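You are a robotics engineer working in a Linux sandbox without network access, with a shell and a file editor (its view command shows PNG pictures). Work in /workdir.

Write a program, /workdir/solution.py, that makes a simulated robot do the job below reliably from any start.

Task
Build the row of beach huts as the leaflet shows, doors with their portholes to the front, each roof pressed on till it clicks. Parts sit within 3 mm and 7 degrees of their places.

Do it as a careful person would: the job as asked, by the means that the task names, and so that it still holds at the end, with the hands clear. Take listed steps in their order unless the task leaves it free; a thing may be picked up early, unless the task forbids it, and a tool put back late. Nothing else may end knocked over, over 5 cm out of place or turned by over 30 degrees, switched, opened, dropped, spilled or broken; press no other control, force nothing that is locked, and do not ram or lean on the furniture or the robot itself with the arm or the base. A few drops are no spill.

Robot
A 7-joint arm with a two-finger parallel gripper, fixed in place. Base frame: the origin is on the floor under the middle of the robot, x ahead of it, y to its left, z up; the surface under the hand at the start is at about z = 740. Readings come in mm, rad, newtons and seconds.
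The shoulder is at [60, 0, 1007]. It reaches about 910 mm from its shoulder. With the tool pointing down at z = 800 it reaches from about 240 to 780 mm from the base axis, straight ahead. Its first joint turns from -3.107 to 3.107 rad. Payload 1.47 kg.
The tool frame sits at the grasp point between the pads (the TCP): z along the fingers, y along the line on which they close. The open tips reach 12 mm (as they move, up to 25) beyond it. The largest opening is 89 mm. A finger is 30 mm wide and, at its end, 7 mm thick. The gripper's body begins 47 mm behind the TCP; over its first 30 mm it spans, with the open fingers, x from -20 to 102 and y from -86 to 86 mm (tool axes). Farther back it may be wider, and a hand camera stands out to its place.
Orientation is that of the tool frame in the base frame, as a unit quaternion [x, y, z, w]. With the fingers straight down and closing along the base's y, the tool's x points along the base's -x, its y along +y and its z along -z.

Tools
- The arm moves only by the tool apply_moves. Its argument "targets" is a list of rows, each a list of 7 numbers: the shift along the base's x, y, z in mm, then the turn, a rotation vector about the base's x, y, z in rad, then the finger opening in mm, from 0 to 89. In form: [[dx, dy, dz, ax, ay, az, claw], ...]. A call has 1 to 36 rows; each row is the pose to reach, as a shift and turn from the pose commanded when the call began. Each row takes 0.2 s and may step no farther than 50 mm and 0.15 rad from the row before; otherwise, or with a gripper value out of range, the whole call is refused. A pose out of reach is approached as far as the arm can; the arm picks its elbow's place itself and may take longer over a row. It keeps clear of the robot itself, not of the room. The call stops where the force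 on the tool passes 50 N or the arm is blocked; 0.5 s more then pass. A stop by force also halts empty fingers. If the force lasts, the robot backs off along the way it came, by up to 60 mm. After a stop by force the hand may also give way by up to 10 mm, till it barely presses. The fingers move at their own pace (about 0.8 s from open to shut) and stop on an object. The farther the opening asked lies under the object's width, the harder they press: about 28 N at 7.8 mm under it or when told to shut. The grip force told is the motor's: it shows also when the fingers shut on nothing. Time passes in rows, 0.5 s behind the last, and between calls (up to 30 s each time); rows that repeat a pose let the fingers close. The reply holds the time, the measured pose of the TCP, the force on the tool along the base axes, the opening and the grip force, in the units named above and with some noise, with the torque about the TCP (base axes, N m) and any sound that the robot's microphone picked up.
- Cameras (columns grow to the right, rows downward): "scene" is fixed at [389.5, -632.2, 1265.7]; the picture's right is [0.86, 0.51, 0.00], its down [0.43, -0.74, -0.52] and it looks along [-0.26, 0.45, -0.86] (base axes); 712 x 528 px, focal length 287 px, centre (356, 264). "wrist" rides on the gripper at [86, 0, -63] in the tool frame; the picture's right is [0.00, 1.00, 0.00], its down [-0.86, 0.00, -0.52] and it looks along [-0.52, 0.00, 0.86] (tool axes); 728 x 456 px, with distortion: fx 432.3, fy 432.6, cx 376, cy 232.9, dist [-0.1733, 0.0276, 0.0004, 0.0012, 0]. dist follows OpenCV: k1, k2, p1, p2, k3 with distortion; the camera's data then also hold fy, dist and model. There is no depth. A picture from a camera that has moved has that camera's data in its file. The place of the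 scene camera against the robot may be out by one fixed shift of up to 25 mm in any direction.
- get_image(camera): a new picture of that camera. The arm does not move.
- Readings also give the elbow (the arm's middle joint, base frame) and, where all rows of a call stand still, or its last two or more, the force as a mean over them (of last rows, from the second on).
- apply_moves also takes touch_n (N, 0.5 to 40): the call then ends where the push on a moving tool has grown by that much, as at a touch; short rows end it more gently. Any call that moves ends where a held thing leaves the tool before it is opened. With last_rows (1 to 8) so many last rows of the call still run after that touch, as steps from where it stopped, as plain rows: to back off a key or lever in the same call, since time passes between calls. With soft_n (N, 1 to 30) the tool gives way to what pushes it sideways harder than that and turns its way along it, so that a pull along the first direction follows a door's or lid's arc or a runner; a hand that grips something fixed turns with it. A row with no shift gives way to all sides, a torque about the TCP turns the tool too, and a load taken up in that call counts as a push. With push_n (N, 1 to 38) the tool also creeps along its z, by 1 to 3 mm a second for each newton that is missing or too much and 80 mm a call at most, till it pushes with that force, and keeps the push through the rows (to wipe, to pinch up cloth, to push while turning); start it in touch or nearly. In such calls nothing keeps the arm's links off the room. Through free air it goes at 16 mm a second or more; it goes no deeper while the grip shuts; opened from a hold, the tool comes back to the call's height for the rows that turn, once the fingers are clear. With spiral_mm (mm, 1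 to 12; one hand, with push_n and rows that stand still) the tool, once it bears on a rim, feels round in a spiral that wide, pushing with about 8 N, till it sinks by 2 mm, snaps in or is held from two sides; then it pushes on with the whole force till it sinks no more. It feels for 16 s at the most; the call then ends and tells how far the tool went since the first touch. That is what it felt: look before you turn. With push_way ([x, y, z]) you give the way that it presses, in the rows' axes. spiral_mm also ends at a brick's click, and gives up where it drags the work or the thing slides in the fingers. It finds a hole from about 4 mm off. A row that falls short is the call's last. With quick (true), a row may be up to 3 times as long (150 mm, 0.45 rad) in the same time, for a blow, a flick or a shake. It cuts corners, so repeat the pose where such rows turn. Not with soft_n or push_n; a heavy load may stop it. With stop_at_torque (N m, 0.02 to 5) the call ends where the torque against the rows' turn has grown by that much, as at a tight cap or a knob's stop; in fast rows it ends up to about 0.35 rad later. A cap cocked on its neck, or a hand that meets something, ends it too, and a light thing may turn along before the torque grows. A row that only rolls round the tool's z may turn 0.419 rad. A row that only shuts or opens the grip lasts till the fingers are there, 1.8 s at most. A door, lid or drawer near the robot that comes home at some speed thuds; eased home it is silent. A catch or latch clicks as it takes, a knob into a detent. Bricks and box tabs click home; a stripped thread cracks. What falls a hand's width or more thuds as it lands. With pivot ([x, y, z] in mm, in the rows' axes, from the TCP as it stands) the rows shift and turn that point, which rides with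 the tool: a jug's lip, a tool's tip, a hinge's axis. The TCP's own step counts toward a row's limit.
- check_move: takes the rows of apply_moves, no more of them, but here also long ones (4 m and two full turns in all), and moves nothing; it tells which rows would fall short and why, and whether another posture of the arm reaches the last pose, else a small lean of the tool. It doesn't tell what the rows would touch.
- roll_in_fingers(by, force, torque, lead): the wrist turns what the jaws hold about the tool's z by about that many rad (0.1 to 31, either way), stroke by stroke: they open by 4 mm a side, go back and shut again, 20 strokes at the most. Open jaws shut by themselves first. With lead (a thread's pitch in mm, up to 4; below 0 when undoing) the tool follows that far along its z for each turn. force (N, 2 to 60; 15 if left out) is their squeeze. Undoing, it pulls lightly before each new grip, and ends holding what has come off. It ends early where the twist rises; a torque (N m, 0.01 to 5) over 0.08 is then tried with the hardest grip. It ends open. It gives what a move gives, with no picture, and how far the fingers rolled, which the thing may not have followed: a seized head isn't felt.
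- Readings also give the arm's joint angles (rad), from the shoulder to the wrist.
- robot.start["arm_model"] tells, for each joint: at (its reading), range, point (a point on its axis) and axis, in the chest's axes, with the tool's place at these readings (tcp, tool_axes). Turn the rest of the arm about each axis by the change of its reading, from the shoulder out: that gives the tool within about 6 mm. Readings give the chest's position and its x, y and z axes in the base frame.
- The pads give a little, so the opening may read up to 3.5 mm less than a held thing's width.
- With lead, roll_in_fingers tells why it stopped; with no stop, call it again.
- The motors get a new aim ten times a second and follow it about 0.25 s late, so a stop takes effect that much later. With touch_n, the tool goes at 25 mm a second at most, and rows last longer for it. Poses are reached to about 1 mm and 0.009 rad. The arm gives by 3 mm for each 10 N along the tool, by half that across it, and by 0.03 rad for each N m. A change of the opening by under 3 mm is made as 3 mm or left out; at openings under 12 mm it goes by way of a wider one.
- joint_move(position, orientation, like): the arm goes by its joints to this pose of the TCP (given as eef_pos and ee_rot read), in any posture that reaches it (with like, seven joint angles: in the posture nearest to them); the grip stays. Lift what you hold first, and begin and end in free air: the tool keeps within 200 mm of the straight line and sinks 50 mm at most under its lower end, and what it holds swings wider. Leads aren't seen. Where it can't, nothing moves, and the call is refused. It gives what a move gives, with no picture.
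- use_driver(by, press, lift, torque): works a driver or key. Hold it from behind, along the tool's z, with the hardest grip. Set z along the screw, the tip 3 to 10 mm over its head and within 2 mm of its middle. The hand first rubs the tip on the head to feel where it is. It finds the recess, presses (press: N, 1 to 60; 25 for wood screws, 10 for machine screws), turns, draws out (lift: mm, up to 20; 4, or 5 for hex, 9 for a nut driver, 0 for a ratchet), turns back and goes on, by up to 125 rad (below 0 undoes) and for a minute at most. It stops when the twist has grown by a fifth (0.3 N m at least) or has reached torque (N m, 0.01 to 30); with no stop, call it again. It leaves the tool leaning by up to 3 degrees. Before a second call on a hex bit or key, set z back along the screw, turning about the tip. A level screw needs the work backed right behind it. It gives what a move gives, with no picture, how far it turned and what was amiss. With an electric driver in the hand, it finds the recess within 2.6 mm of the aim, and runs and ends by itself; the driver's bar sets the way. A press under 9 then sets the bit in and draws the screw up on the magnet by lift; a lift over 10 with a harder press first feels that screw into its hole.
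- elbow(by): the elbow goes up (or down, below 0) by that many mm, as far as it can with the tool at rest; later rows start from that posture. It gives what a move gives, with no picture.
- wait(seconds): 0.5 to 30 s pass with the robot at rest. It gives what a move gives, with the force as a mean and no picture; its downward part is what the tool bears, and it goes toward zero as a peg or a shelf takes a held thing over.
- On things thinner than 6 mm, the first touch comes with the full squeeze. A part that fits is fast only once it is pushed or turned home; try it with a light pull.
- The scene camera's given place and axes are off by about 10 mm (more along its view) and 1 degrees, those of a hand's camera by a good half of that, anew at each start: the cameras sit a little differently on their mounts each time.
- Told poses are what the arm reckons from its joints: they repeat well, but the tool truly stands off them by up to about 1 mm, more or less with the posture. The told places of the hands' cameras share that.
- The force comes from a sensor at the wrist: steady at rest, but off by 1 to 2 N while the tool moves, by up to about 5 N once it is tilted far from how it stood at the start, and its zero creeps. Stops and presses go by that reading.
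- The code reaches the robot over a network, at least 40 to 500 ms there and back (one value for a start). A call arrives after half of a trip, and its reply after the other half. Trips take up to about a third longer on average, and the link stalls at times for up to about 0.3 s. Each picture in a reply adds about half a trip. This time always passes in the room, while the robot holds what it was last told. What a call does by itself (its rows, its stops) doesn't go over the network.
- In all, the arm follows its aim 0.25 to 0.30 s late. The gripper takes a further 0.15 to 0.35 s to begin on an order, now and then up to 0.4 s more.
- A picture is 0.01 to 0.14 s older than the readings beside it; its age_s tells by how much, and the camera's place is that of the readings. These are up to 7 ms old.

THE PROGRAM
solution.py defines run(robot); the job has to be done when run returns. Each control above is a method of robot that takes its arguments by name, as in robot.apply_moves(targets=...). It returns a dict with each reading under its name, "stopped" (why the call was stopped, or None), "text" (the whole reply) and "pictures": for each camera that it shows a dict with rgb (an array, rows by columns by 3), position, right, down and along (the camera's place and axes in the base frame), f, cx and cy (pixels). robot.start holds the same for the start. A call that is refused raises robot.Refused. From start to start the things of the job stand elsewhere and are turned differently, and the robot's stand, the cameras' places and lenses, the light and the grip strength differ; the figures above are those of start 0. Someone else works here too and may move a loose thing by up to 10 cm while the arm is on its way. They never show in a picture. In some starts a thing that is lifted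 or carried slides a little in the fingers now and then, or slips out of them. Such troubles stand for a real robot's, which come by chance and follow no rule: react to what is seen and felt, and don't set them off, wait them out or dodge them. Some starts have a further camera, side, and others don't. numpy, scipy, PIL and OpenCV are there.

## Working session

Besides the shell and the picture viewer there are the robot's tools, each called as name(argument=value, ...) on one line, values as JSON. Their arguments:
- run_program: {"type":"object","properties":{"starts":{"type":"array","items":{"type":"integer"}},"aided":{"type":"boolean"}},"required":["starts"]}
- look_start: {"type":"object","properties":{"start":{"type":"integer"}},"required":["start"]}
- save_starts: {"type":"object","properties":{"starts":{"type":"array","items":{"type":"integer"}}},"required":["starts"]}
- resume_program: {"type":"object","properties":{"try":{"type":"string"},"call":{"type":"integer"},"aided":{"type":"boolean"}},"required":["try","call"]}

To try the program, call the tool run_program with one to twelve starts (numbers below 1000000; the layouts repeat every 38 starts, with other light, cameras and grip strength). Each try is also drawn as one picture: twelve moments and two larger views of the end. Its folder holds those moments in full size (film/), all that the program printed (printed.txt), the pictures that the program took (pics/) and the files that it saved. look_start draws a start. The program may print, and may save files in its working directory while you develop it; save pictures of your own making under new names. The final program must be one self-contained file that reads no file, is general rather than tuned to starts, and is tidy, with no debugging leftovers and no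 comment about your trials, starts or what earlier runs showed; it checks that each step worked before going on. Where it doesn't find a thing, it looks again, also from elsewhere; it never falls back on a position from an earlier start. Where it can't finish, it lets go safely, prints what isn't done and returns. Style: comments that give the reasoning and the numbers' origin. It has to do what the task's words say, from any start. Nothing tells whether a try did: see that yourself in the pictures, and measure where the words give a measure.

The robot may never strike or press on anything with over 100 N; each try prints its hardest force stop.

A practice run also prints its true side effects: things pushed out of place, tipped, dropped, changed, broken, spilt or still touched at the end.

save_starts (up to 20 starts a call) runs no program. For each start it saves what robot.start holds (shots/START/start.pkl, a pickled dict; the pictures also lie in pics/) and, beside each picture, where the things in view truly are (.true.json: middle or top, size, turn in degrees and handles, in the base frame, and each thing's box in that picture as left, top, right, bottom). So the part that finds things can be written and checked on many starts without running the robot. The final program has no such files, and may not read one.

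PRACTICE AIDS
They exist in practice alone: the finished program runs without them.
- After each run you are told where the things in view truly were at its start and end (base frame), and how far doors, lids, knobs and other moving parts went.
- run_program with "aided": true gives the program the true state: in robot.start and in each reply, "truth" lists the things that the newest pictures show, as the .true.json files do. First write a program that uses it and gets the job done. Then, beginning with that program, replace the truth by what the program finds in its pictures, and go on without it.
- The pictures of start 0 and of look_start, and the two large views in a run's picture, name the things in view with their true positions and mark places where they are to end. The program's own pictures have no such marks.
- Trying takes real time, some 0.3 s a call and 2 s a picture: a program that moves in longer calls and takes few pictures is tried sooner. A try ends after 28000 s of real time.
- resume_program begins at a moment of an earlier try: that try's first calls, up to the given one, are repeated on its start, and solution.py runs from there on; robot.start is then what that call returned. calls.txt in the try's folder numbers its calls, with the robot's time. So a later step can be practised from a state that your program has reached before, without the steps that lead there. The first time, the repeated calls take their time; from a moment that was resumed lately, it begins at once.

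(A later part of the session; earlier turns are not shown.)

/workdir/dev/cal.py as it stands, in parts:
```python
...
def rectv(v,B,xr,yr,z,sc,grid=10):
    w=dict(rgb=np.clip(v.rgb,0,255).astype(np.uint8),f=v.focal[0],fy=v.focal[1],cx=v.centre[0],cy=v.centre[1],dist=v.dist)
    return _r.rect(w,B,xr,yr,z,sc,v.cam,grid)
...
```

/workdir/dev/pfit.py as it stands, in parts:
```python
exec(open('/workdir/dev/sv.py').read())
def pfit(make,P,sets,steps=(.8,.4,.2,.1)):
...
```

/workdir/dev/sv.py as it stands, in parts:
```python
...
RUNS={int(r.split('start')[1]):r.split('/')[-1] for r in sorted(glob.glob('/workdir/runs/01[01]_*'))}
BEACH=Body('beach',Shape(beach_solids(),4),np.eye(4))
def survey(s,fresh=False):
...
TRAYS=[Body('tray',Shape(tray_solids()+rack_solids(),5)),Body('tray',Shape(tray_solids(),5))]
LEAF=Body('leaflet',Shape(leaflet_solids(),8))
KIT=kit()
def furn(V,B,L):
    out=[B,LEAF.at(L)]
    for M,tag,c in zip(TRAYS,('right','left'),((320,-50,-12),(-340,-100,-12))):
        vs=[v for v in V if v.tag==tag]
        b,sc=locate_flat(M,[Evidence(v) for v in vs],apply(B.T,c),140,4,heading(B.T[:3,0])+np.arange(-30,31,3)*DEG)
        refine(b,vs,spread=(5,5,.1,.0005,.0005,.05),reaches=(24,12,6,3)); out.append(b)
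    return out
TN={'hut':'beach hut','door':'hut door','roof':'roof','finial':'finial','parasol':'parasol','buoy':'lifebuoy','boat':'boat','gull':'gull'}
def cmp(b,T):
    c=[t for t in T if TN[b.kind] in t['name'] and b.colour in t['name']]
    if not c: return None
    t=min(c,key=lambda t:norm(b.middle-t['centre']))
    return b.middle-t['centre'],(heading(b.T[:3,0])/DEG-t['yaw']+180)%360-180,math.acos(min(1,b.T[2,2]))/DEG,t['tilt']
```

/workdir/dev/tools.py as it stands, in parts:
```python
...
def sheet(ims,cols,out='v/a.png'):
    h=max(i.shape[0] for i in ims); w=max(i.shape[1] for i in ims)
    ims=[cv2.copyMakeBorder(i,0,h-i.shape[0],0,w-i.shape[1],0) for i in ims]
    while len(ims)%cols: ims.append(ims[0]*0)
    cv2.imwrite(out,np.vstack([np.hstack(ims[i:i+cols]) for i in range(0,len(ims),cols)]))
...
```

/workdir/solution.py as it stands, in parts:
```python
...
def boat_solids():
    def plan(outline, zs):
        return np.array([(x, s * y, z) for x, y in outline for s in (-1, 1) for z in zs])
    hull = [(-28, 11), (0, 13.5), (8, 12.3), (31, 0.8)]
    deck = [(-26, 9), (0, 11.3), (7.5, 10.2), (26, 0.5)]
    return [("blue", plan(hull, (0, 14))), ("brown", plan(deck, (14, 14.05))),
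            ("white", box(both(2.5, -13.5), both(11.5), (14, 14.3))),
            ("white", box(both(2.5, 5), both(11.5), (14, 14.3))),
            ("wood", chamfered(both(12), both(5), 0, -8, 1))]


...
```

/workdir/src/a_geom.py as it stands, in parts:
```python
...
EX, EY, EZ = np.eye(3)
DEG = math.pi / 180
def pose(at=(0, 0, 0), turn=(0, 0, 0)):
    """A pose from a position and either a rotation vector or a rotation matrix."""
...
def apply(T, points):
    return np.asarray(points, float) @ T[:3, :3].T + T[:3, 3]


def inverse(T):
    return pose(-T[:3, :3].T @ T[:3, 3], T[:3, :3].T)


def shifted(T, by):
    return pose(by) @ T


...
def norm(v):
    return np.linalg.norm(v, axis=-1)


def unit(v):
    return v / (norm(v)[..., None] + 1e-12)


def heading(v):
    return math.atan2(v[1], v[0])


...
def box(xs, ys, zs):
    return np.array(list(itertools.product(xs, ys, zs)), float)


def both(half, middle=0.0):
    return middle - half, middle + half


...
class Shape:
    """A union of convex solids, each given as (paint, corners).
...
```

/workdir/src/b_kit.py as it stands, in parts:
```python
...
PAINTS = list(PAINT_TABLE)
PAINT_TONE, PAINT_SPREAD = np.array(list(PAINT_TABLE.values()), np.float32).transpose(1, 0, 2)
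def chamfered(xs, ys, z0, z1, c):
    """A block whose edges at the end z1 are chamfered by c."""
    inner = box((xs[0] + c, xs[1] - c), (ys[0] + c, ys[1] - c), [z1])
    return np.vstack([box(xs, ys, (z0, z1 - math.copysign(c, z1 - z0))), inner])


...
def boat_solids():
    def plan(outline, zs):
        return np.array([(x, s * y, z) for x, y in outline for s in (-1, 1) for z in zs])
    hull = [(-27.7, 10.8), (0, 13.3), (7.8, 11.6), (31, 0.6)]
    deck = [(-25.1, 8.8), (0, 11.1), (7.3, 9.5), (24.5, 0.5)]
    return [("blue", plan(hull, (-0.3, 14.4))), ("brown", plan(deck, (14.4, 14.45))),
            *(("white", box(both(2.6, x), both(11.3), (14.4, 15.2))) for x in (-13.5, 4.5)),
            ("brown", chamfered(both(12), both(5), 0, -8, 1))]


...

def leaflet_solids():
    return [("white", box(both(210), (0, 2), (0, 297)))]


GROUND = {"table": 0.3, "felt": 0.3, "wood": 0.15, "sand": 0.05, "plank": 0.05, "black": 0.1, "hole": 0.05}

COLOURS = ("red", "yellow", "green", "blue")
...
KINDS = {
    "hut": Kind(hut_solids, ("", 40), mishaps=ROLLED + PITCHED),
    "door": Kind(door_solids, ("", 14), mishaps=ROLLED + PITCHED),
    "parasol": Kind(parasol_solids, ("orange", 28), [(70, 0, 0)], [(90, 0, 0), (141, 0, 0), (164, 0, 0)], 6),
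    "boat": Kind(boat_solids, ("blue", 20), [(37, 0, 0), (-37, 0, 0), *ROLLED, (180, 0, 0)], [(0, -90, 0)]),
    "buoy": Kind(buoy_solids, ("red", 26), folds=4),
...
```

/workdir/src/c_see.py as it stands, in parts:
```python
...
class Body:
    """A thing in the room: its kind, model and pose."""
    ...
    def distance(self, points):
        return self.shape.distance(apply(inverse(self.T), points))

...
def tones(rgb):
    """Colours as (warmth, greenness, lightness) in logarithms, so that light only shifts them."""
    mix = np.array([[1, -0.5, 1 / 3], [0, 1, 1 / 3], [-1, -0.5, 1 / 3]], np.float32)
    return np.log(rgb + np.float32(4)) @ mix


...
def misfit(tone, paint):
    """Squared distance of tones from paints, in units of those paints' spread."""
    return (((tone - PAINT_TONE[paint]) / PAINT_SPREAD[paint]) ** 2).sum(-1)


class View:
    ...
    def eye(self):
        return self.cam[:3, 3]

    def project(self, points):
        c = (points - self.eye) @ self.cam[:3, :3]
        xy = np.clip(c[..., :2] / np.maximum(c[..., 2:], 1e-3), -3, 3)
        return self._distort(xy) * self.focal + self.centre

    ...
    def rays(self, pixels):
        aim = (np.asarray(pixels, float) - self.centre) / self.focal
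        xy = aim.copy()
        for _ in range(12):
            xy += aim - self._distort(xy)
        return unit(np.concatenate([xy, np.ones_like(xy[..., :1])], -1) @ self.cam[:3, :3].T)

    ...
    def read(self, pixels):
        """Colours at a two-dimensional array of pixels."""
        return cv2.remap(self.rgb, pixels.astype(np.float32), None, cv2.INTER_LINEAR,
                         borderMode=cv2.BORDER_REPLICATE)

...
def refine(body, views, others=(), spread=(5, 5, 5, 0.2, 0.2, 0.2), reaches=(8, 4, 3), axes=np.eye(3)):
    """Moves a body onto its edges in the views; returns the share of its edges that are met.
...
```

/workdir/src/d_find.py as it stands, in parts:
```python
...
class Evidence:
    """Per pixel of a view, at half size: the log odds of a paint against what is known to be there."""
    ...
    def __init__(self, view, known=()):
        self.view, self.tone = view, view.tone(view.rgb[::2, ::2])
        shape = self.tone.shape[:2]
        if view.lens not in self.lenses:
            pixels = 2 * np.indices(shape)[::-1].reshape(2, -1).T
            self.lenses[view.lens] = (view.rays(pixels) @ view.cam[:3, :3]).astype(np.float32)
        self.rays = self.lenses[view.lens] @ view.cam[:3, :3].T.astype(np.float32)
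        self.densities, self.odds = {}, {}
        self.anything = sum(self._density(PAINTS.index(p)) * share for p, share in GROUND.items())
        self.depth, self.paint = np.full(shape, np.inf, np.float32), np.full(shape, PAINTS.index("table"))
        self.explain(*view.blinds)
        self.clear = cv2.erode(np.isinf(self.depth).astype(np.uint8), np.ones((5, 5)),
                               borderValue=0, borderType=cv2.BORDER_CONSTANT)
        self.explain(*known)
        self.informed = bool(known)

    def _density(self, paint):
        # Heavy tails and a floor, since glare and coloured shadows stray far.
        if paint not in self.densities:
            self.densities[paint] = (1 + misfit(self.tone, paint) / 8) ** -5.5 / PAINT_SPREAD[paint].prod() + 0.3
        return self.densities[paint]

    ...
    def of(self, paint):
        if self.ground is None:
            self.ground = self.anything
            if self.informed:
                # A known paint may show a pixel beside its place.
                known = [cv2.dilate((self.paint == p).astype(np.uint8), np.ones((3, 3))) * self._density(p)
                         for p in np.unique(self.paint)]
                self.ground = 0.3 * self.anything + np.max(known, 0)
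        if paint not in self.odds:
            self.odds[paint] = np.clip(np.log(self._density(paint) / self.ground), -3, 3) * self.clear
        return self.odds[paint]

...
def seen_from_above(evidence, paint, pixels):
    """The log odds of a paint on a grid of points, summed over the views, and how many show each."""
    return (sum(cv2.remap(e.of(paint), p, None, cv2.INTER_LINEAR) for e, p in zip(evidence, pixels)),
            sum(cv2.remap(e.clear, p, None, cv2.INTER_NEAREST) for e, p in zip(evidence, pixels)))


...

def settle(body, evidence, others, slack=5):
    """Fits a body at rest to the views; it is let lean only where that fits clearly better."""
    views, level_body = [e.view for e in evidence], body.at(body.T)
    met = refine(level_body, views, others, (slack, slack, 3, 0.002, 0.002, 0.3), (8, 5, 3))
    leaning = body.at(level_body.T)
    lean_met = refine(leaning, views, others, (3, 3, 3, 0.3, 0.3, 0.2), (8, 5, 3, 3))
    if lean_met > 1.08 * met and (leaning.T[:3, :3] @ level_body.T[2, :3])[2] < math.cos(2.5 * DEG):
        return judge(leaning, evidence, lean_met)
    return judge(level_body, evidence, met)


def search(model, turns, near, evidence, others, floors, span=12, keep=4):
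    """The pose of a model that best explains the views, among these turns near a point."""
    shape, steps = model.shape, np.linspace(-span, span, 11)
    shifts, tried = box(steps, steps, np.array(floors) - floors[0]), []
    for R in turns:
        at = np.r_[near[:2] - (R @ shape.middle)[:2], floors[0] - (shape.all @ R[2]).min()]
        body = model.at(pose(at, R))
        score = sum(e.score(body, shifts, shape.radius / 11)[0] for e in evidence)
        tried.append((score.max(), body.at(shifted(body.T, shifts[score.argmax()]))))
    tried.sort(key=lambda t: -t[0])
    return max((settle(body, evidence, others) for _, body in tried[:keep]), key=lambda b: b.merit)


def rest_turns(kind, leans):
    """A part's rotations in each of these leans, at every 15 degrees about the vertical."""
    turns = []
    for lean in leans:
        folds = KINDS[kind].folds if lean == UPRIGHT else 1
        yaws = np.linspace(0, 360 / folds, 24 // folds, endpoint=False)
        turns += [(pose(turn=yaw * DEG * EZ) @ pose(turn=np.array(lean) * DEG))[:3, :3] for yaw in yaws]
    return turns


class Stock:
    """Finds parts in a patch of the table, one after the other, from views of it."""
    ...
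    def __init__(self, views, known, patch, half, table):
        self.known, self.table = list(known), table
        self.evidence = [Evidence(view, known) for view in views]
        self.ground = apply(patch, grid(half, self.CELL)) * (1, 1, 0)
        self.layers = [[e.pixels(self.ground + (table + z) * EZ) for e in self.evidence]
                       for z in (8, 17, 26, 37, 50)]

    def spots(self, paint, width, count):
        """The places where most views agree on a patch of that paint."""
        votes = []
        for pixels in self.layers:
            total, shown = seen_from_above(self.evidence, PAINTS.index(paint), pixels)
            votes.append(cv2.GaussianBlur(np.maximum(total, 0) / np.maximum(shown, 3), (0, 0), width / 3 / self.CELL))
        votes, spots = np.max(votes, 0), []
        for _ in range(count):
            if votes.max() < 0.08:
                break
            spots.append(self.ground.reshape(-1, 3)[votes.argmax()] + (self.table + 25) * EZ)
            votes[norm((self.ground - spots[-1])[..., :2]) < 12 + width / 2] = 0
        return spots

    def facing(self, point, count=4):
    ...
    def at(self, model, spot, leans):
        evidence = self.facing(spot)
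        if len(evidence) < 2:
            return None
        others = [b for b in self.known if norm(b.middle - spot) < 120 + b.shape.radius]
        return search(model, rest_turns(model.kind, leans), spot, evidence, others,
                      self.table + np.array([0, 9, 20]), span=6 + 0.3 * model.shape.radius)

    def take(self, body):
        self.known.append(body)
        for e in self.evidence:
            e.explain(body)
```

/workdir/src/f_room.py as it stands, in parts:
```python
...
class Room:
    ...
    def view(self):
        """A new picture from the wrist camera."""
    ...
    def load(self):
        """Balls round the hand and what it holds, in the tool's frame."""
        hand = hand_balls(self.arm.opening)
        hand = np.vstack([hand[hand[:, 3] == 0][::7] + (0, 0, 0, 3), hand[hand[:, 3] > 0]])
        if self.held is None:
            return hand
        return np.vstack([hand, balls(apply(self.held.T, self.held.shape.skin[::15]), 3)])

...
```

View /workdir/v/a.png

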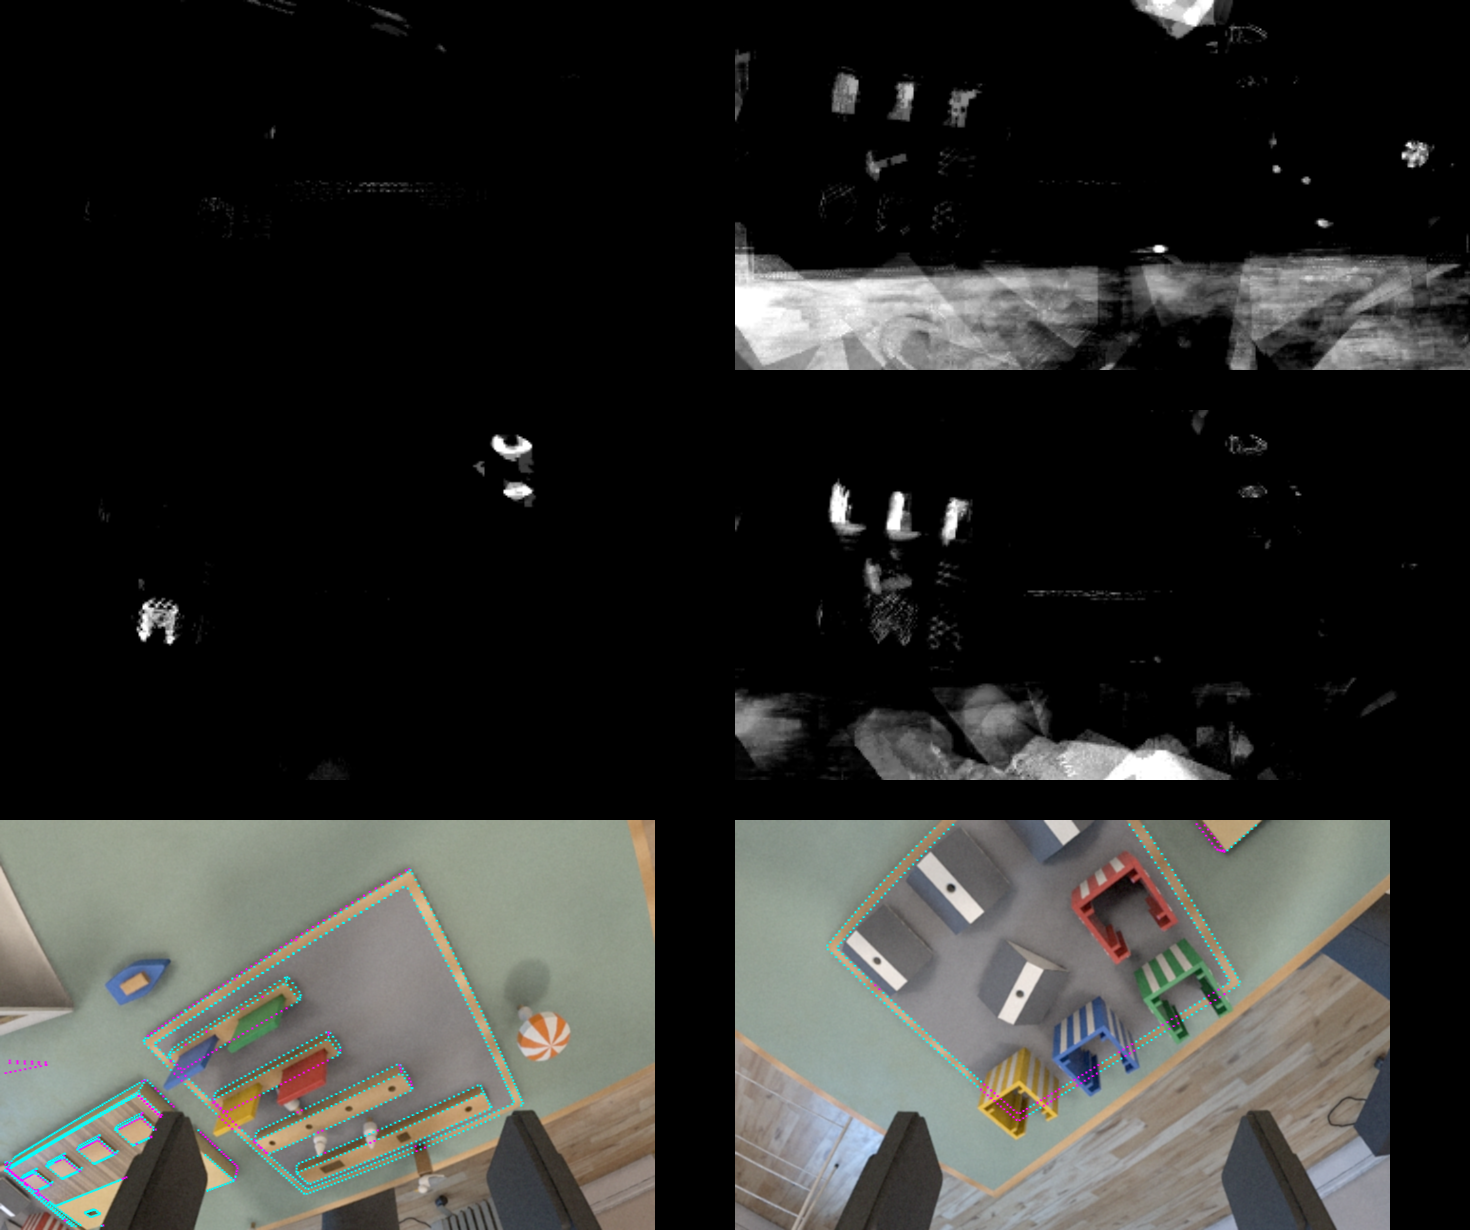

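```bash
cd /workdir; python3 - <<'E'
s=open('/workdir/src/b_kit.py').read()
s=s.replace('''("brown", chamfered(both(12), both(5), 0, -8, 1))]''','''("wood", chamfered(both(12), both(5), 0, -8, 1))]''')
a=s.index('def leaflet_solids'); b=s.index('GROUND =')
s=s[:a]+'''# The leaflet is an A3 sheet on an easel; SHEET is its frame in the easel's, whose origin is on the table.
SHEET = pose((0, 0, 6), -30 * DEG * EX)


def sheet_solids():
    return [("white", apply(SHEET, box(both(210), (0, 2), (0, 297))))]


def easel_solids():
    return [("white", np.vstack([apply(SHEET, box(both(218), [-3], (-4, 302))), box(both(218), [200], [0])]))]


'''+s[b:]
open('/workdir/src/b_kit.py','w').write(s)
s=open('/workdir/src/d_find.py').read()
a=s.index('def search('); b=s.index('def rest_turns')
s=s[:a]+'''def sweep(model, turns, near, evidence, floors, span):
    """For each turn of a model, the place near a point where its colours fit best; the best first."""
    shape, steps = model.shape, np.linspace(-span, span, 11)
    shifts, tried = box(steps, steps, np.array(floors) - floors[0]), []
    for R in turns:
        at = np.r_[near[:2] - (R @ shape.middle)[:2], floors[0] - (shape.all @ R[2]).min()]
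        body = model.at(pose(at, R))
        score = sum(e.score(body, shifts, shape.radius / 11)[0] for e in evidence)
        tried.append((score.max(), body.at(shifted(body.T, shifts[score.argmax()]))))
    return [body for _, body in sorted(tried, key=lambda t: -t[0])]


def locate_sheet(evidence, near, yaw):
    """The easel's pose. Walls are white too, so the green table before the sheet is matched with it."""
    model = Body("leaflet", Shape(sheet_solids() + [("table", box(both(260), (-50, 0), (0, 0.05)))], 20), near)
    for span, fan in ((150, 30), (50, 12), (20, 5)):
        turns = [pose(turn=(yaw + a * DEG) * EZ)[:3, :3] for a in np.linspace(-fan, fan, 7)]
        model = sweep(model, turns, model.middle, evidence, [near[2, 3]], span)[0]
        yaw = heading(model.T[:3, 0])
    return model.T


'''+s[b:]
s=s.replace('''        return search(model, rest_turns(model.kind, leans), spot, evidence, others,
                      self.table + np.array([0, 9, 20]), span=6 + 0.3 * model.shape.radius)
''','''        tries = sweep(model, rest_turns(model.kind, leans), spot, evidence,
                      self.table + np.array([0, 9, 20]), 6 + 0.3 * model.shape.radius)
        return max((settle(body, evidence, others) for body in tries[:4]), key=lambda b: b.merit)

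    def find(self, model, leans):
        """The part, posed, at the first likely spot where it fits; None if there is none."""
        paint, width = KINDS[model.kind].key
        for spot in self.spots(paint or model.colour, width, 8):
            body = self.at(model, spot, leans)
            if body and convincing(body):
                self.take(body)
                return body
        return None
''')
s=s.replace('''def settle(''','''def convincing(body):
    # A part in its true pose has about half of its edges met; a wrong guess has under a fifth.
    return body.likeness > 0.3 and body.met > 0.27


def settle(''')
s=s.replace('''                       for z in (8, 17, 26, 37, 50)]
''','''                       for z in (8, 17, 26, 37, 50)]
        self.top = self._table_top()

    def _table_top(self):
        """The cells within the outline of the green top and the things on it."""
        pixels = [e.pixels(self.ground + self.table * EZ) for e in self.evidence]
        green = [((misfit(e.tone, PAINTS.index("table")) < 12) & (e.clear > 0)).astype(np.float32) for e in self.evidence]
        votes = sum(cv2.remap(g, p, None, cv2.INTER_NEAREST) for g, p in zip(green, pixels))
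        shown = seen_from_above(self.evidence, 0, pixels)[1]
        top = cv2.erode((votes > 0.5 * shown).astype(np.uint8), np.ones((5, 5)))
        for body in self.known:
            top |= body.distance(self.ground.reshape(-1, 3) + (self.table + 4) * EZ).reshape(top.shape) < -3
        if top.any():
            cv2.fillConvexPoly(top, cv2.convexHull(cv2.findNonZero(top)), 1)
        return top
''')
s=s.replace('''        votes, spots = np.max(votes, 0), []''','''        votes, spots = np.max(votes, 0) * cv2.dilate(self.top, np.ones((9, 9))), []''')
s=s.replace("< 12 + width / 2]","< 10 + 0.7 * width]")
open('/workdir/src/d_find.py','w').write(s)
s=open('/workdir/dev/sv.py').read()
s=s.replace("LEAF=Body('leaflet',Shape(leaflet_solids(),8))","LEAF=Body('leaflet',Shape(easel_solids(),20)); SH=Body('leaflet',Shape(sheet_solids(),6))")
s=s.replace("    out=[B,LEAF.at(L)]","""    sh=SH.at(locate_sheet([Evidence(V[0])],pose(apply(B.T,(0,190,-20)),B.T[:3,:3]),heading(B.T[:3,0]))); T0=sh.T
    sh.met=refine(sh,V[:2]+V[3:8],spread=(15,15,4,.02,.02,.1),reaches=(30,16,8,4,3))
    out=[B,LEAF.at(sh.T)]; out[1].met=sh.met; out[1].T0=T0""")
open('/workdir/dev/sv.py','w').write(s)
E
cat > /tmp/r.py <<'E'
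exec(open('/workdir/dev/sv.py').read())
ims=[]
for s in RUNS:
    V,B,T,m,met,L=survey(s); F=furn(V,B,L); l=F[1]
    print(s,round(l.met,2),l.T[:3,3]-l.T0[:3,3],(inverse(B.T)@l.T)[:3,3],Rotation.from_matrix((inverse(B.T)@l.T)[:3,:3]).as_euler('xyz',True))
    ims.append(rectv(V[1],l.T@SHEET@pose(turn=90*DEG*EX),(-105,105),(165,230),0,3.4,100))
sheet(ims,2)
E
export OMP_NUM_THREADS=1 OPENBLAS_NUM_THREADS=1; python3 /tmp/r.py
```

```text
1 0.49 [-7.83 -5.11  0.86] [ -2.1  165.48 -19.21] [ 0.44  0.11 -5.65]
11 0.52 [ 6.55 -0.63  0.55] [ 46.05 148.85 -19.51] [  0.22   0.03 -15.34]
15 0.55 [ 21.05 -17.8    1.64] [ 36.44 259.87 -18.4 ] [ 0.99 -0.15 15.3 ]
20 0.52 [6.95 7.58 0.91] [  9.75 184.39 -19.1 ] [ 1.55 -0.18 23.61]
22 0.37 [ 4.33 11.59  2.08] [-100.56  262.41  -17.76] [ 1.15  0.02 -4.63]
25 0.46 [ 2.8  -0.33  2.34] [ 43.19 208.75 -17.6 ] [ 0.4   0.51 -3.9 ]
29 0.53 [-9.42  2.41  0.87] [-43.02 162.71 -19.23] [ 0.37 -0.05  2.31]
35 0.5 [  6.98 -10.     0.78] [-20.02 196.72 -19.22] [ 1.44 -0.21  1.29]
8 0.46 [-5.84  1.4   0.65] [ 33.43 161.01 -19.38] [ 1.84 -0.08 -1.46]
9 0.4 [0.04 3.33 0.84] [-54.09 225.57 -19.02] [  0.13  -0.01 -15.82]
```

View /workdir/v/a.png

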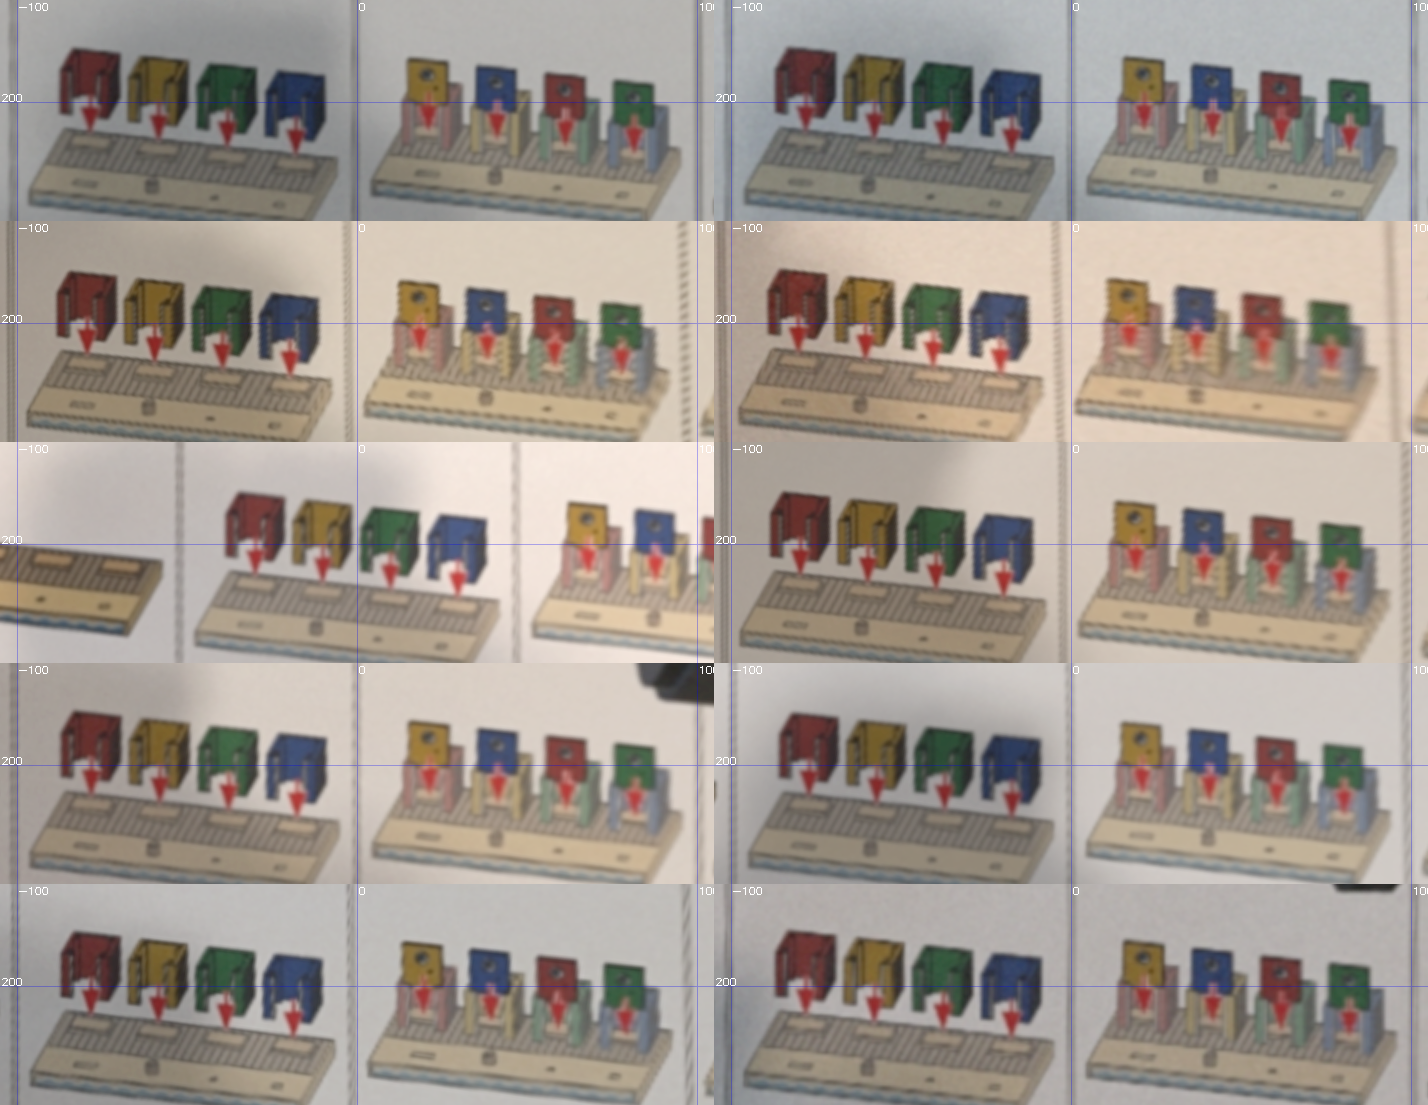

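```bash
cd /workdir; cat >> src/g_survey.py <<'E'
def read_leaflet(view, sheet):
    """The colours of the huts and of the doors from left to right, or None where they aren't plain.

    Steps 2 and 3 draw them in a falling row each. The eight spots are slid over the sheet till all
    are strongly coloured, which also sets the sheet's own pose right.
    """
    spots = [(round(first + 20.2 * i), round(207.5 - 2.2 * i)) for first in (-77.6, 21.5) for i in range(4)]
    x, z = np.mgrid[-160:165, 175:235]
    tone = view.tone(view.read(view.project(apply(sheet.T @ SHEET, np.dstack([x, 0 * x, z])))))
    hues = unit(PAINT_TONE[[PAINTS.index(c) for c in COLOURS], :2] * (1, 2))
    strength = cv2.blur((tone[..., :2] - np.median(tone[..., :2], (0, 1))) * (1, 2) @ hues.T, (9, 9))
    under = np.array([strength[u + 80:u + 241, v - 195:v - 154] for u, v in spots])
    orders = np.array(list(itertools.permutations(range(4))))
    fits = [row[np.arange(4), :, :, orders].min(1) for row in (under[:4], under[4:])]
    worst = np.minimum(fits[0].max(0), fits[1].max(0))
    u, v = np.unravel_index(worst.argmax(), worst.shape)
    if worst[u, v] < 0.35:
        return None
    sheet.T = sheet.T @ pose((u - 80, 0, 0))
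    return [[COLOURS[c] for c in orders[fit[:, u, v].argmax()]] for fit in fits], worst[u, v], u - 80, v - 20


E
sed -i 's/^    sh.met=refine(\(.*\))$/    refine(\1); sh.rd=read_leaflet(V[1],sh); sh.met=refine(\1)/; s/out\[1\].T0=T0/out[1].T0=T0; out[1].rd=sh.rd/' dev/sv.py
cat > /tmp/r.py <<'E'
exec(open('/workdir/dev/sv.py').read())
for s in RUNS:
    V,B,T,m,met,L=survey(s); F=furn(V,B,L); l=F[1]
    print(s,round(l.met,2),l.rd,(inverse(B.T)@l.T)[:3,3])
E
cat > /tmp/f.py <<'E'
exec(open('/workdir/dev/sv.py').read())
for s in (map(int,sys.argv[1:]) if sys.argv[1:] else RUNS):
    V,B,T,m,met,L=survey(s); F=furn(V,B,L); t0=time.time()
    S=Stock(V[8:],F,B.T@pose((0,-80,0)),(580,290),740); o=''; lo={}
    for M in KIT:
        b=S.find(M,KINDS[M.kind].rests)
        if not b: o+=f'\n   {M} NONE'; continue
        r=cmp(b,T); lo[M.kind]=np.minimum(lo.get(M.kind,9),(b.likeness,b.met))
        if r is not None and norm(r[0])>40 and sum(TN[M.kind] in t['name'] for t in T)<4 and M.kind in('roof','finial'): r=None
        f=KINDS[M.kind].folds
        if r is not None and (norm(r[0])>2.5 or abs(r[2]-r[3])>3 or (f<=2 and abs((r[1]+180/f)%(360/f)-180/f)>2.5)): o+=f'\n   {b} [{b.likeness:.2f} {b.met:.2f}] {r[0].round(1)} {r[1]:.0f} {r[2]:.0f}/{r[3]}'
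    print(s,f'{time.time()-t0:.0f}s',' '.join(f'{k} {v[0]:.1f}/{v[1]:.2f}' for k,v in lo.items()),o,flush=True)
    pickle.dump([(b.kind,b.colour,b.T) for b in S.known],open(f'runs/{RUNS[s]}/found.pkl','wb'))
E
export OMP_NUM_THREADS=1 OPENBLAS_NUM_THREADS=1; python3 /tmp/r.py; python3 /tmp/f.py 1 8 9 11 15 > /tmp/o1 & python3 /tmp/f.py 20 22 25 29 35 > /tmp/o2; wait; cat /tmp/o1 /tmp/o2
```

```text
1 0.49 ([['red', 'yellow', 'green', 'blue'], ['yellow', 'blue', 'red', 'green']], np.float64(0.7159756522021262), np.int64(-2), np.int64(0)) [ -2.1  165.48 -19.22]
11 0.52 ([['red', 'yellow', 'green', 'blue'], ['yellow', 'blue', 'red', 'green']], np.float64(0.7264989148028915), np.int64(-1), np.int64(0)) [ 46.05 148.85 -19.52]
15 0.55 ([['red', 'yellow', 'green', 'blue'], ['yellow', 'blue', 'red', 'green']], np.float64(0.6507262087615642), np.int64(-4), np.int64(-1)) [ 36.43 259.89 -18.42]
20 0.52 ([['red', 'yellow', 'green', 'blue'], ['yellow', 'blue', 'red', 'green']], np.float64(0.6343702433905501), np.int64(-6), np.int64(0)) [  9.74 184.42 -19.12]
22 0.41 ([['red', 'yellow', 'green', 'blue'], ['yellow', 'blue', 'red', 'green']], np.float64(0.6370811714904095), np.int64(46), np.int64(-1)) [-52.05 258.66 -18.07]
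25 0.46 ([['red', 'yellow', 'green', 'blue'], ['yellow', 'blue', 'red', 'green']], np.float64(0.6546979617635282), np.int64(-3), np.int64(-1)) [ 43.16 208.72 -17.57]
29 0.53 ([['red', 'yellow', 'green', 'blue'], ['yellow', 'blue', 'red', 'green']], np.float64(0.6621921214979424), np.int64(-1), np.int64(0)) [-43.02 162.71 -19.22]
35 0.5 ([['red', 'yellow', 'green', 'blue'], ['yellow', 'blue', 'red', 'green']], np.float64(0.6724081486672278), np.int64(-2), np.int64(0)) [-20.02 196.76 -19.26]
8 0.47 ([['red', 'yellow', 'green', 'blue'], ['yellow', 'blue', 'red', 'green']], np.float64(0.6891762595894633), np.int64(-3), np.int64(0)) [ 33.41 161.04 -19.42]
9 0.4 ([['red', 'yellow', 'green', 'blue'], ['yellow', 'blue', 'red', 'green']], np.float64(0.7216159659665107), np.int64(-1), np.int64(0)) [-54.09 225.56 -19.  ]
1 24s hut 1.4/0.41 door 1.8/0.46 parasol 2.2/0.58 boat 1.2/0.31 buoy 2.3/0.60 roof 0.4/0.57 gull 2.1/0.33 finial 2.2/0.56 
   boat [1.15 0.31] [11.2 -0.4  0.9] 179 37/37
   roof NONE
   roof NONE
   roof NONE
   gull [2.11 0.33] [-1.6 -2.1  0.9] 1 0/0
   finial NONE
   finial NONE
   finial NONE
8 31s hut 1.4/0.43 door 1.9/0.48 parasol 2.0/0.57 boat 1.6/0.30 buoy 1.8/0.54 
   boat [1.58 0.30] [  3.2 -10.5   0.3] -179 2/0
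   roof NONE
   roof NONE
   roof NONE
   roof NONE
   gull NONE
   finial NONE
   finial NONE
   finial NONE
   finial NONE
9 32s hut 1.2/0.40 door 1.9/0.46 parasol 2.3/0.61 boat 2.4/0.42 roof 0.7/0.60 gull 1.1/0.30 finial 0.9/0.46 
   buoy NONE
   roof NONE
   roof NONE
   roof NONE
   finial NONE
   finial NONE
11 35s hut 1.3/0.42 door 1.7/0.46 boat 1.1/0.30 buoy 2.3/0.58 roof 0.4/0.53 
   parasol NONE
   boat [1.08 0.30] [-4.7  9.9  1.2] -180 0/2
   roof NONE
   gull NONE
   finial NONE
   finial NONE
   finial NONE
   finial NONE
15 31s hut 1.4/0.42 door 1.6/0.46 parasol 2.2/0.59 boat 2.5/0.42 buoy 2.3/0.50 gull 2.2/0.41 
   parasol [2.24 0.59] [ 1.4 -1.9  2.2] -61 0/0
   boat [2.49 0.42] [ 1.1 -2.3  1.2] 0 88/90
   roof NONE
   roof NONE
   roof NONE
   roof NONE
   gull [2.23 0.41] [ 1.4 -3.3  1.6] 1 88/88
   finial NONE
   finial NONE
   finial NONE
   finial NONE
20 26s hut 1.3/0.39 door 1.9/0.43 parasol 1.6/0.60 boat 1.3/0.55 buoy 2.5/0.65 finial 2.0/0.28 
   roof NONE
   roof NONE
   roof NONE
   roof NONE
   gull NONE
   finial [2.14 0.28] [402.5 573.9  -8.3] -50 14/0
   finial NONE
   finial NONE
22 26s hut 1.3/0.32 door 1.9/0.45 parasol 2.1/0.60 boat 2.3/0.49 buoy 2.4/0.64 finial 2.3/0.50 
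   roof NONE
   roof NONE
   roof NONE
   roof NONE
   gull NONE
   finial NONE
   finial NONE
   finial NONE
25 28s hut 1.2/0.40 door 1.7/0.40 parasol 2.2/0.57 boat 2.3/0.48 buoy 2.3/0.57 roof 0.6/0.62 gull 1.6/0.31 finial 1.8/0.54 
   roof NONE
   roof NONE
   roof NONE
   gull [1.65 0.31] [-1.1 -2.9  0.9] -0 0/0
   finial NONE
   finial NONE
   finial NONE
29 29s hut 1.1/0.38 door 1.7/0.45 parasol 2.2/0.53 boat 2.4/0.40 buoy 1.9/0.58 roof 0.5/0.60 gull 2.2/0.34 finial 2.2/0.49 
   roof NONE
   roof NONE
   roof NONE
   finial NONE
   finial NONE
   finial NONE
35 31s hut 1.1/0.36 door 1.7/0.45 parasol 2.2/0.54 boat 2.2/0.49 buoy 2.1/0.55 finial 1.7/0.43 
   roof NONE
   roof NONE
   roof NONE
   roof NONE
   gull NONE
   finial NONE
   finial NONE
   finial NONE
```

```bash
cd /workdir; cat > /tmp/r.py <<'E'
exec(open('/workdir/dev/sv.py').read())
ims=[]
for s in map(int,sys.argv[1:]):
    V,B,T,m,met,L=survey(s); F=furn(V,B,L)
    S=Stock(V[8:],F,B.T@pose((0,-80,0)),(580,290),740)
    vs=[]
    for px in S.layers:
        total,shown=seen_from_above(S.evidence,PAINTS.index('white'),px); vs.append(np.maximum(total,0)/np.maximum(shown,3))
    pixels = [e.pixels(S.ground + 740 * EZ) for e in S.evidence]
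    g=sum(cv2.remap(((misfit(e.tone,0)<12)&(e.clear>0)).astype(np.float32),p,None,0) for e,p in zip(S.evidence,pixels)); sh=seen_from_above(S.evidence,0,pixels)[1]
    im=np.dstack([S.top*90,g/np.maximum(sh,1)*120,np.clip(np.max(vs,0)*100,0,255)]).astype(np.uint8).transpose(1,0,2)[::-1]
    ims.append(cv2.resize(im,None,fx=1.9,fy=1.9))
sheet(ims,2)
E
python3 /tmp/r.py 8 20 22 1
```

```text
(no output)
```

View /workdir/v/a.png

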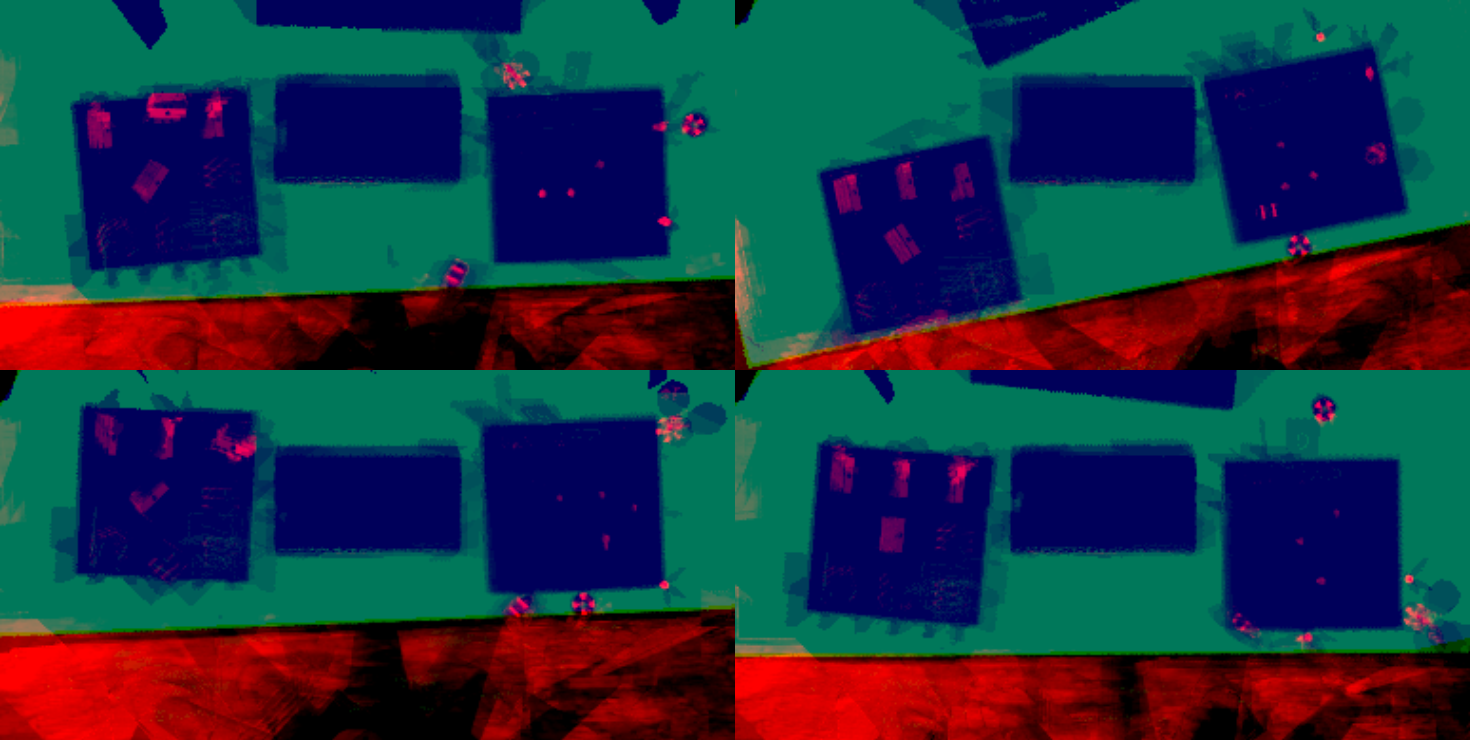

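```bash
cd /workdir; python3 - <<'E'
s=open('/workdir/src/d_find.py').read()
s=s.replace('''        self.informed = bool(known)
''','''        self.informed = bool(known)
        self.most = 3.0    # a pixel's greatest say
''')
s=s.replace("np.clip(np.log(self._density(paint) / self.ground), -3, 3) * self.clear","np.clip(np.log(self._density(paint) / self.ground), -3, self.most) * self.clear")
s=s.replace('''        self.top = self._table_top()
''','''        self.top = self._table_top()
        for e in self.evidence:
            # Beyond the table's edge any colour may show, so it proves nothing there.
            floor = e.view.eye + e.rays * (table - e.view.eye[2]) / np.minimum(e.rays[:, 2:], -0.01)
            cells = (apply(inverse(patch), floor)[:, 1::-1] + half[::-1]) / self.CELL
            inside = cv2.remap(self.top, cells.reshape(*e.depth.shape, 2).astype(np.float32), None,
                               cv2.INTER_NEAREST, borderMode=cv2.BORDER_REPLICATE)
            e.most, e.odds = np.where(inside, np.float32(3), np.float32(0)), {}
''')
open('/workdir/src/d_find.py','w').write(s)
E
export OMP_NUM_THREADS=1 OPENBLAS_NUM_THREADS=1; python3 /tmp/f.py 1 8 9 11 15 > /tmp/o1 & python3 /tmp/f.py 20 22 25 29 35 > /tmp/o2; wait; cat /tmp/o1 /tmp/o2 | cut -c1-150
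cat >> dev/sv.py <<'E'
def found(s):
    out=[]
    for i,(k,c,T) in enumerate(pickle.load(open(f'/workdir/runs/{RUNS[s]}/found.pkl','rb'))):
        out.append(([BEACH,LEAF]+TRAYS)[i].at(T) if i<4 else [m for m in KIT if m.kind==k and m.colour==c][0].at(T))
    return out
E
cat > /tmp/p.py <<'E'
exec(open('/workdir/dev/sv.py').read())
D={p:[] for p in PAINTS}; rng=np.random.default_rng(0)
for s in RUNS:
    V,B,T,m,met,L=survey(s); F=found(s); S=Stock(V[5:],F,B.T@pose((0,-80,0)),(580,290),740)
    for e in S.evidence:
        lv=Evidence(e.view,[F[1]]).depth<1e9
        for p in np.unique(e.paint):
            k=(cv2.erode((e.paint==p).astype(np.uint8),np.ones((2,2) if p>3 else (3,3)))>0)&(e.most>0)&(~lv|(PAINTS[p]=='black'))
            t=e.tone[k]; D[PAINTS[p]].append(t[rng.random(len(t))<(.02 if len(t)>20000 else .1 if p in(1,2,3,4,9) else 1)])
D={p:np.vstack(v) for p,v in D.items() if v}; pickle.dump(D,open('/tmp/tones.pkl','wb'))
ims=[]
for p,t in D.items():
    im=np.zeros((200,290,3),np.uint8)
    for x0,w,a,ra in((0,190,0,(-2.5,2.5)),(190,100,1,(-1,1))):
        H=np.histogram2d(t[:,2],t[:,a],(200,w),((-3,1.2),ra))[0][::-1]; im[:,x0:x0+w]=(255*(H/H.max())**.4)[...,None]; im[:,x0+w//2,2]=255
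    im[57,:,2]=255; im[:,190]=(255,0,0); cv2.putText(im,f'{p} {len(t)}',(2,192),0,.5,(0,255,0)); ims.append(im)
sheet(ims,5)
E
python3 /tmp/p.py
```

```text
1 27s hut 1.4/0.41 door 1.8/0.46 parasol 1.9/0.58 boat 1.2/0.31 buoy 2.3/0.60 roof 0.4/0.57 gull 1.2/0.33 finial 2.2/0.56 
   boat [1.15 0.31] [11.2 -0.4  0.9] 179 37/37
   roof NONE
   roof NONE
   gull [1.20 0.33] [-1.6 -2.1  1. ] 1 0/0
   finial NONE
   finial NONE
   finial NONE
8 27s hut 1.4/0.43 door 1.9/0.48 parasol 2.0/0.57 boat 1.2/0.30 buoy 1.8/0.54 roof 0.5/0.56 gull 1.4/0.35 finial 1.2/0.49 
   boat [1.21 0.30] [  3.2 -10.5   0.3] -179 2/0
   roof NONE
   finial NONE
   finial NONE
9 27s hut 1.2/0.40 door 1.9/0.46 parasol 2.3/0.61 boat 2.4/0.42 roof 0.7/0.58 gull 1.1/0.30 finial 0.9/0.45 
   buoy NONE
   roof NONE
   roof NONE
   finial NONE
11 24s hut 1.3/0.42 door 1.7/0.46 boat 1.1/0.30 buoy 2.3/0.58 roof 0.4/0.53 gull 1.6/0.32 finial 0.5/0.44 
   parasol NONE
   boat [1.08 0.30] [-4.7  9.9  1.2] -180 0/2
   finial NONE
15 26s hut 1.3/0.42 door 1.6/0.46 parasol 2.2/0.59 boat 2.5/0.42 buoy 2.1/0.50 roof 0.6/0.60 gull 2.2/0.41 
   parasol [2.24 0.59] [ 1.4 -1.9  2.2] -61 0/0
   boat [2.49 0.42] [ 1.1 -2.3  1.2] 0 88/90
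   roof NONE
   roof NONE
   roof NONE
   gull [2.22 0.41] [ 1.4 -3.3  1.6] 1 88/88
   finial NONE
   finial NONE
   finial NONE
   finial NONE
20 31s hut 1.2/0.39 door 1.9/0.43 parasol 1.6/0.60 boat 1.3/0.55 buoy 2.1/0.65 gull 1.5/0.35 finial 2.0/0.50 
   roof NONE
   roof NONE
   roof NONE
   roof NONE
   finial NONE
   finial NONE
   finial NONE
22 31s hut 1.3/0.32 door 1.9/0.45 parasol 2.1/0.60 boat 1.5/0.49 buoy 1.9/0.64 finial 2.3/0.50 
   roof NONE
   roof NONE
   roof NONE
   roof NONE
   gull NONE
   finial NONE
   finial NONE
   finial NONE
25 26s hut 1.2/0.40 door 1.7/0.40 parasol 2.2/0.57 boat 2.3/0.48 buoy 1.6/0.57 roof 0.6/0.62 finial 1.8/0.54 
   roof NONE
   roof NONE
   roof NONE
   gull NONE
   finial NONE
   finial NONE
   finial NONE
29 26s hut 1.1/0.38 door 1.7/0.45 parasol 2.2/0.53 boat 2.4/0.40 buoy 1.9/0.58 roof 0.5/0.56 gull 2.2/0.34 finial 0.7/0.34 
   roof NONE
   finial NONE
35 27s hut 1.1/0.36 door 1.7/0.45 parasol 2.2/0.54 boat 1.7/0.49 buoy 2.1/0.55 roof 0.6/0.58 finial 1.7/0.43 
   roof NONE
   roof NONE
   gull NONE
   finial NONE
   finial NONE
   finial NONE
```

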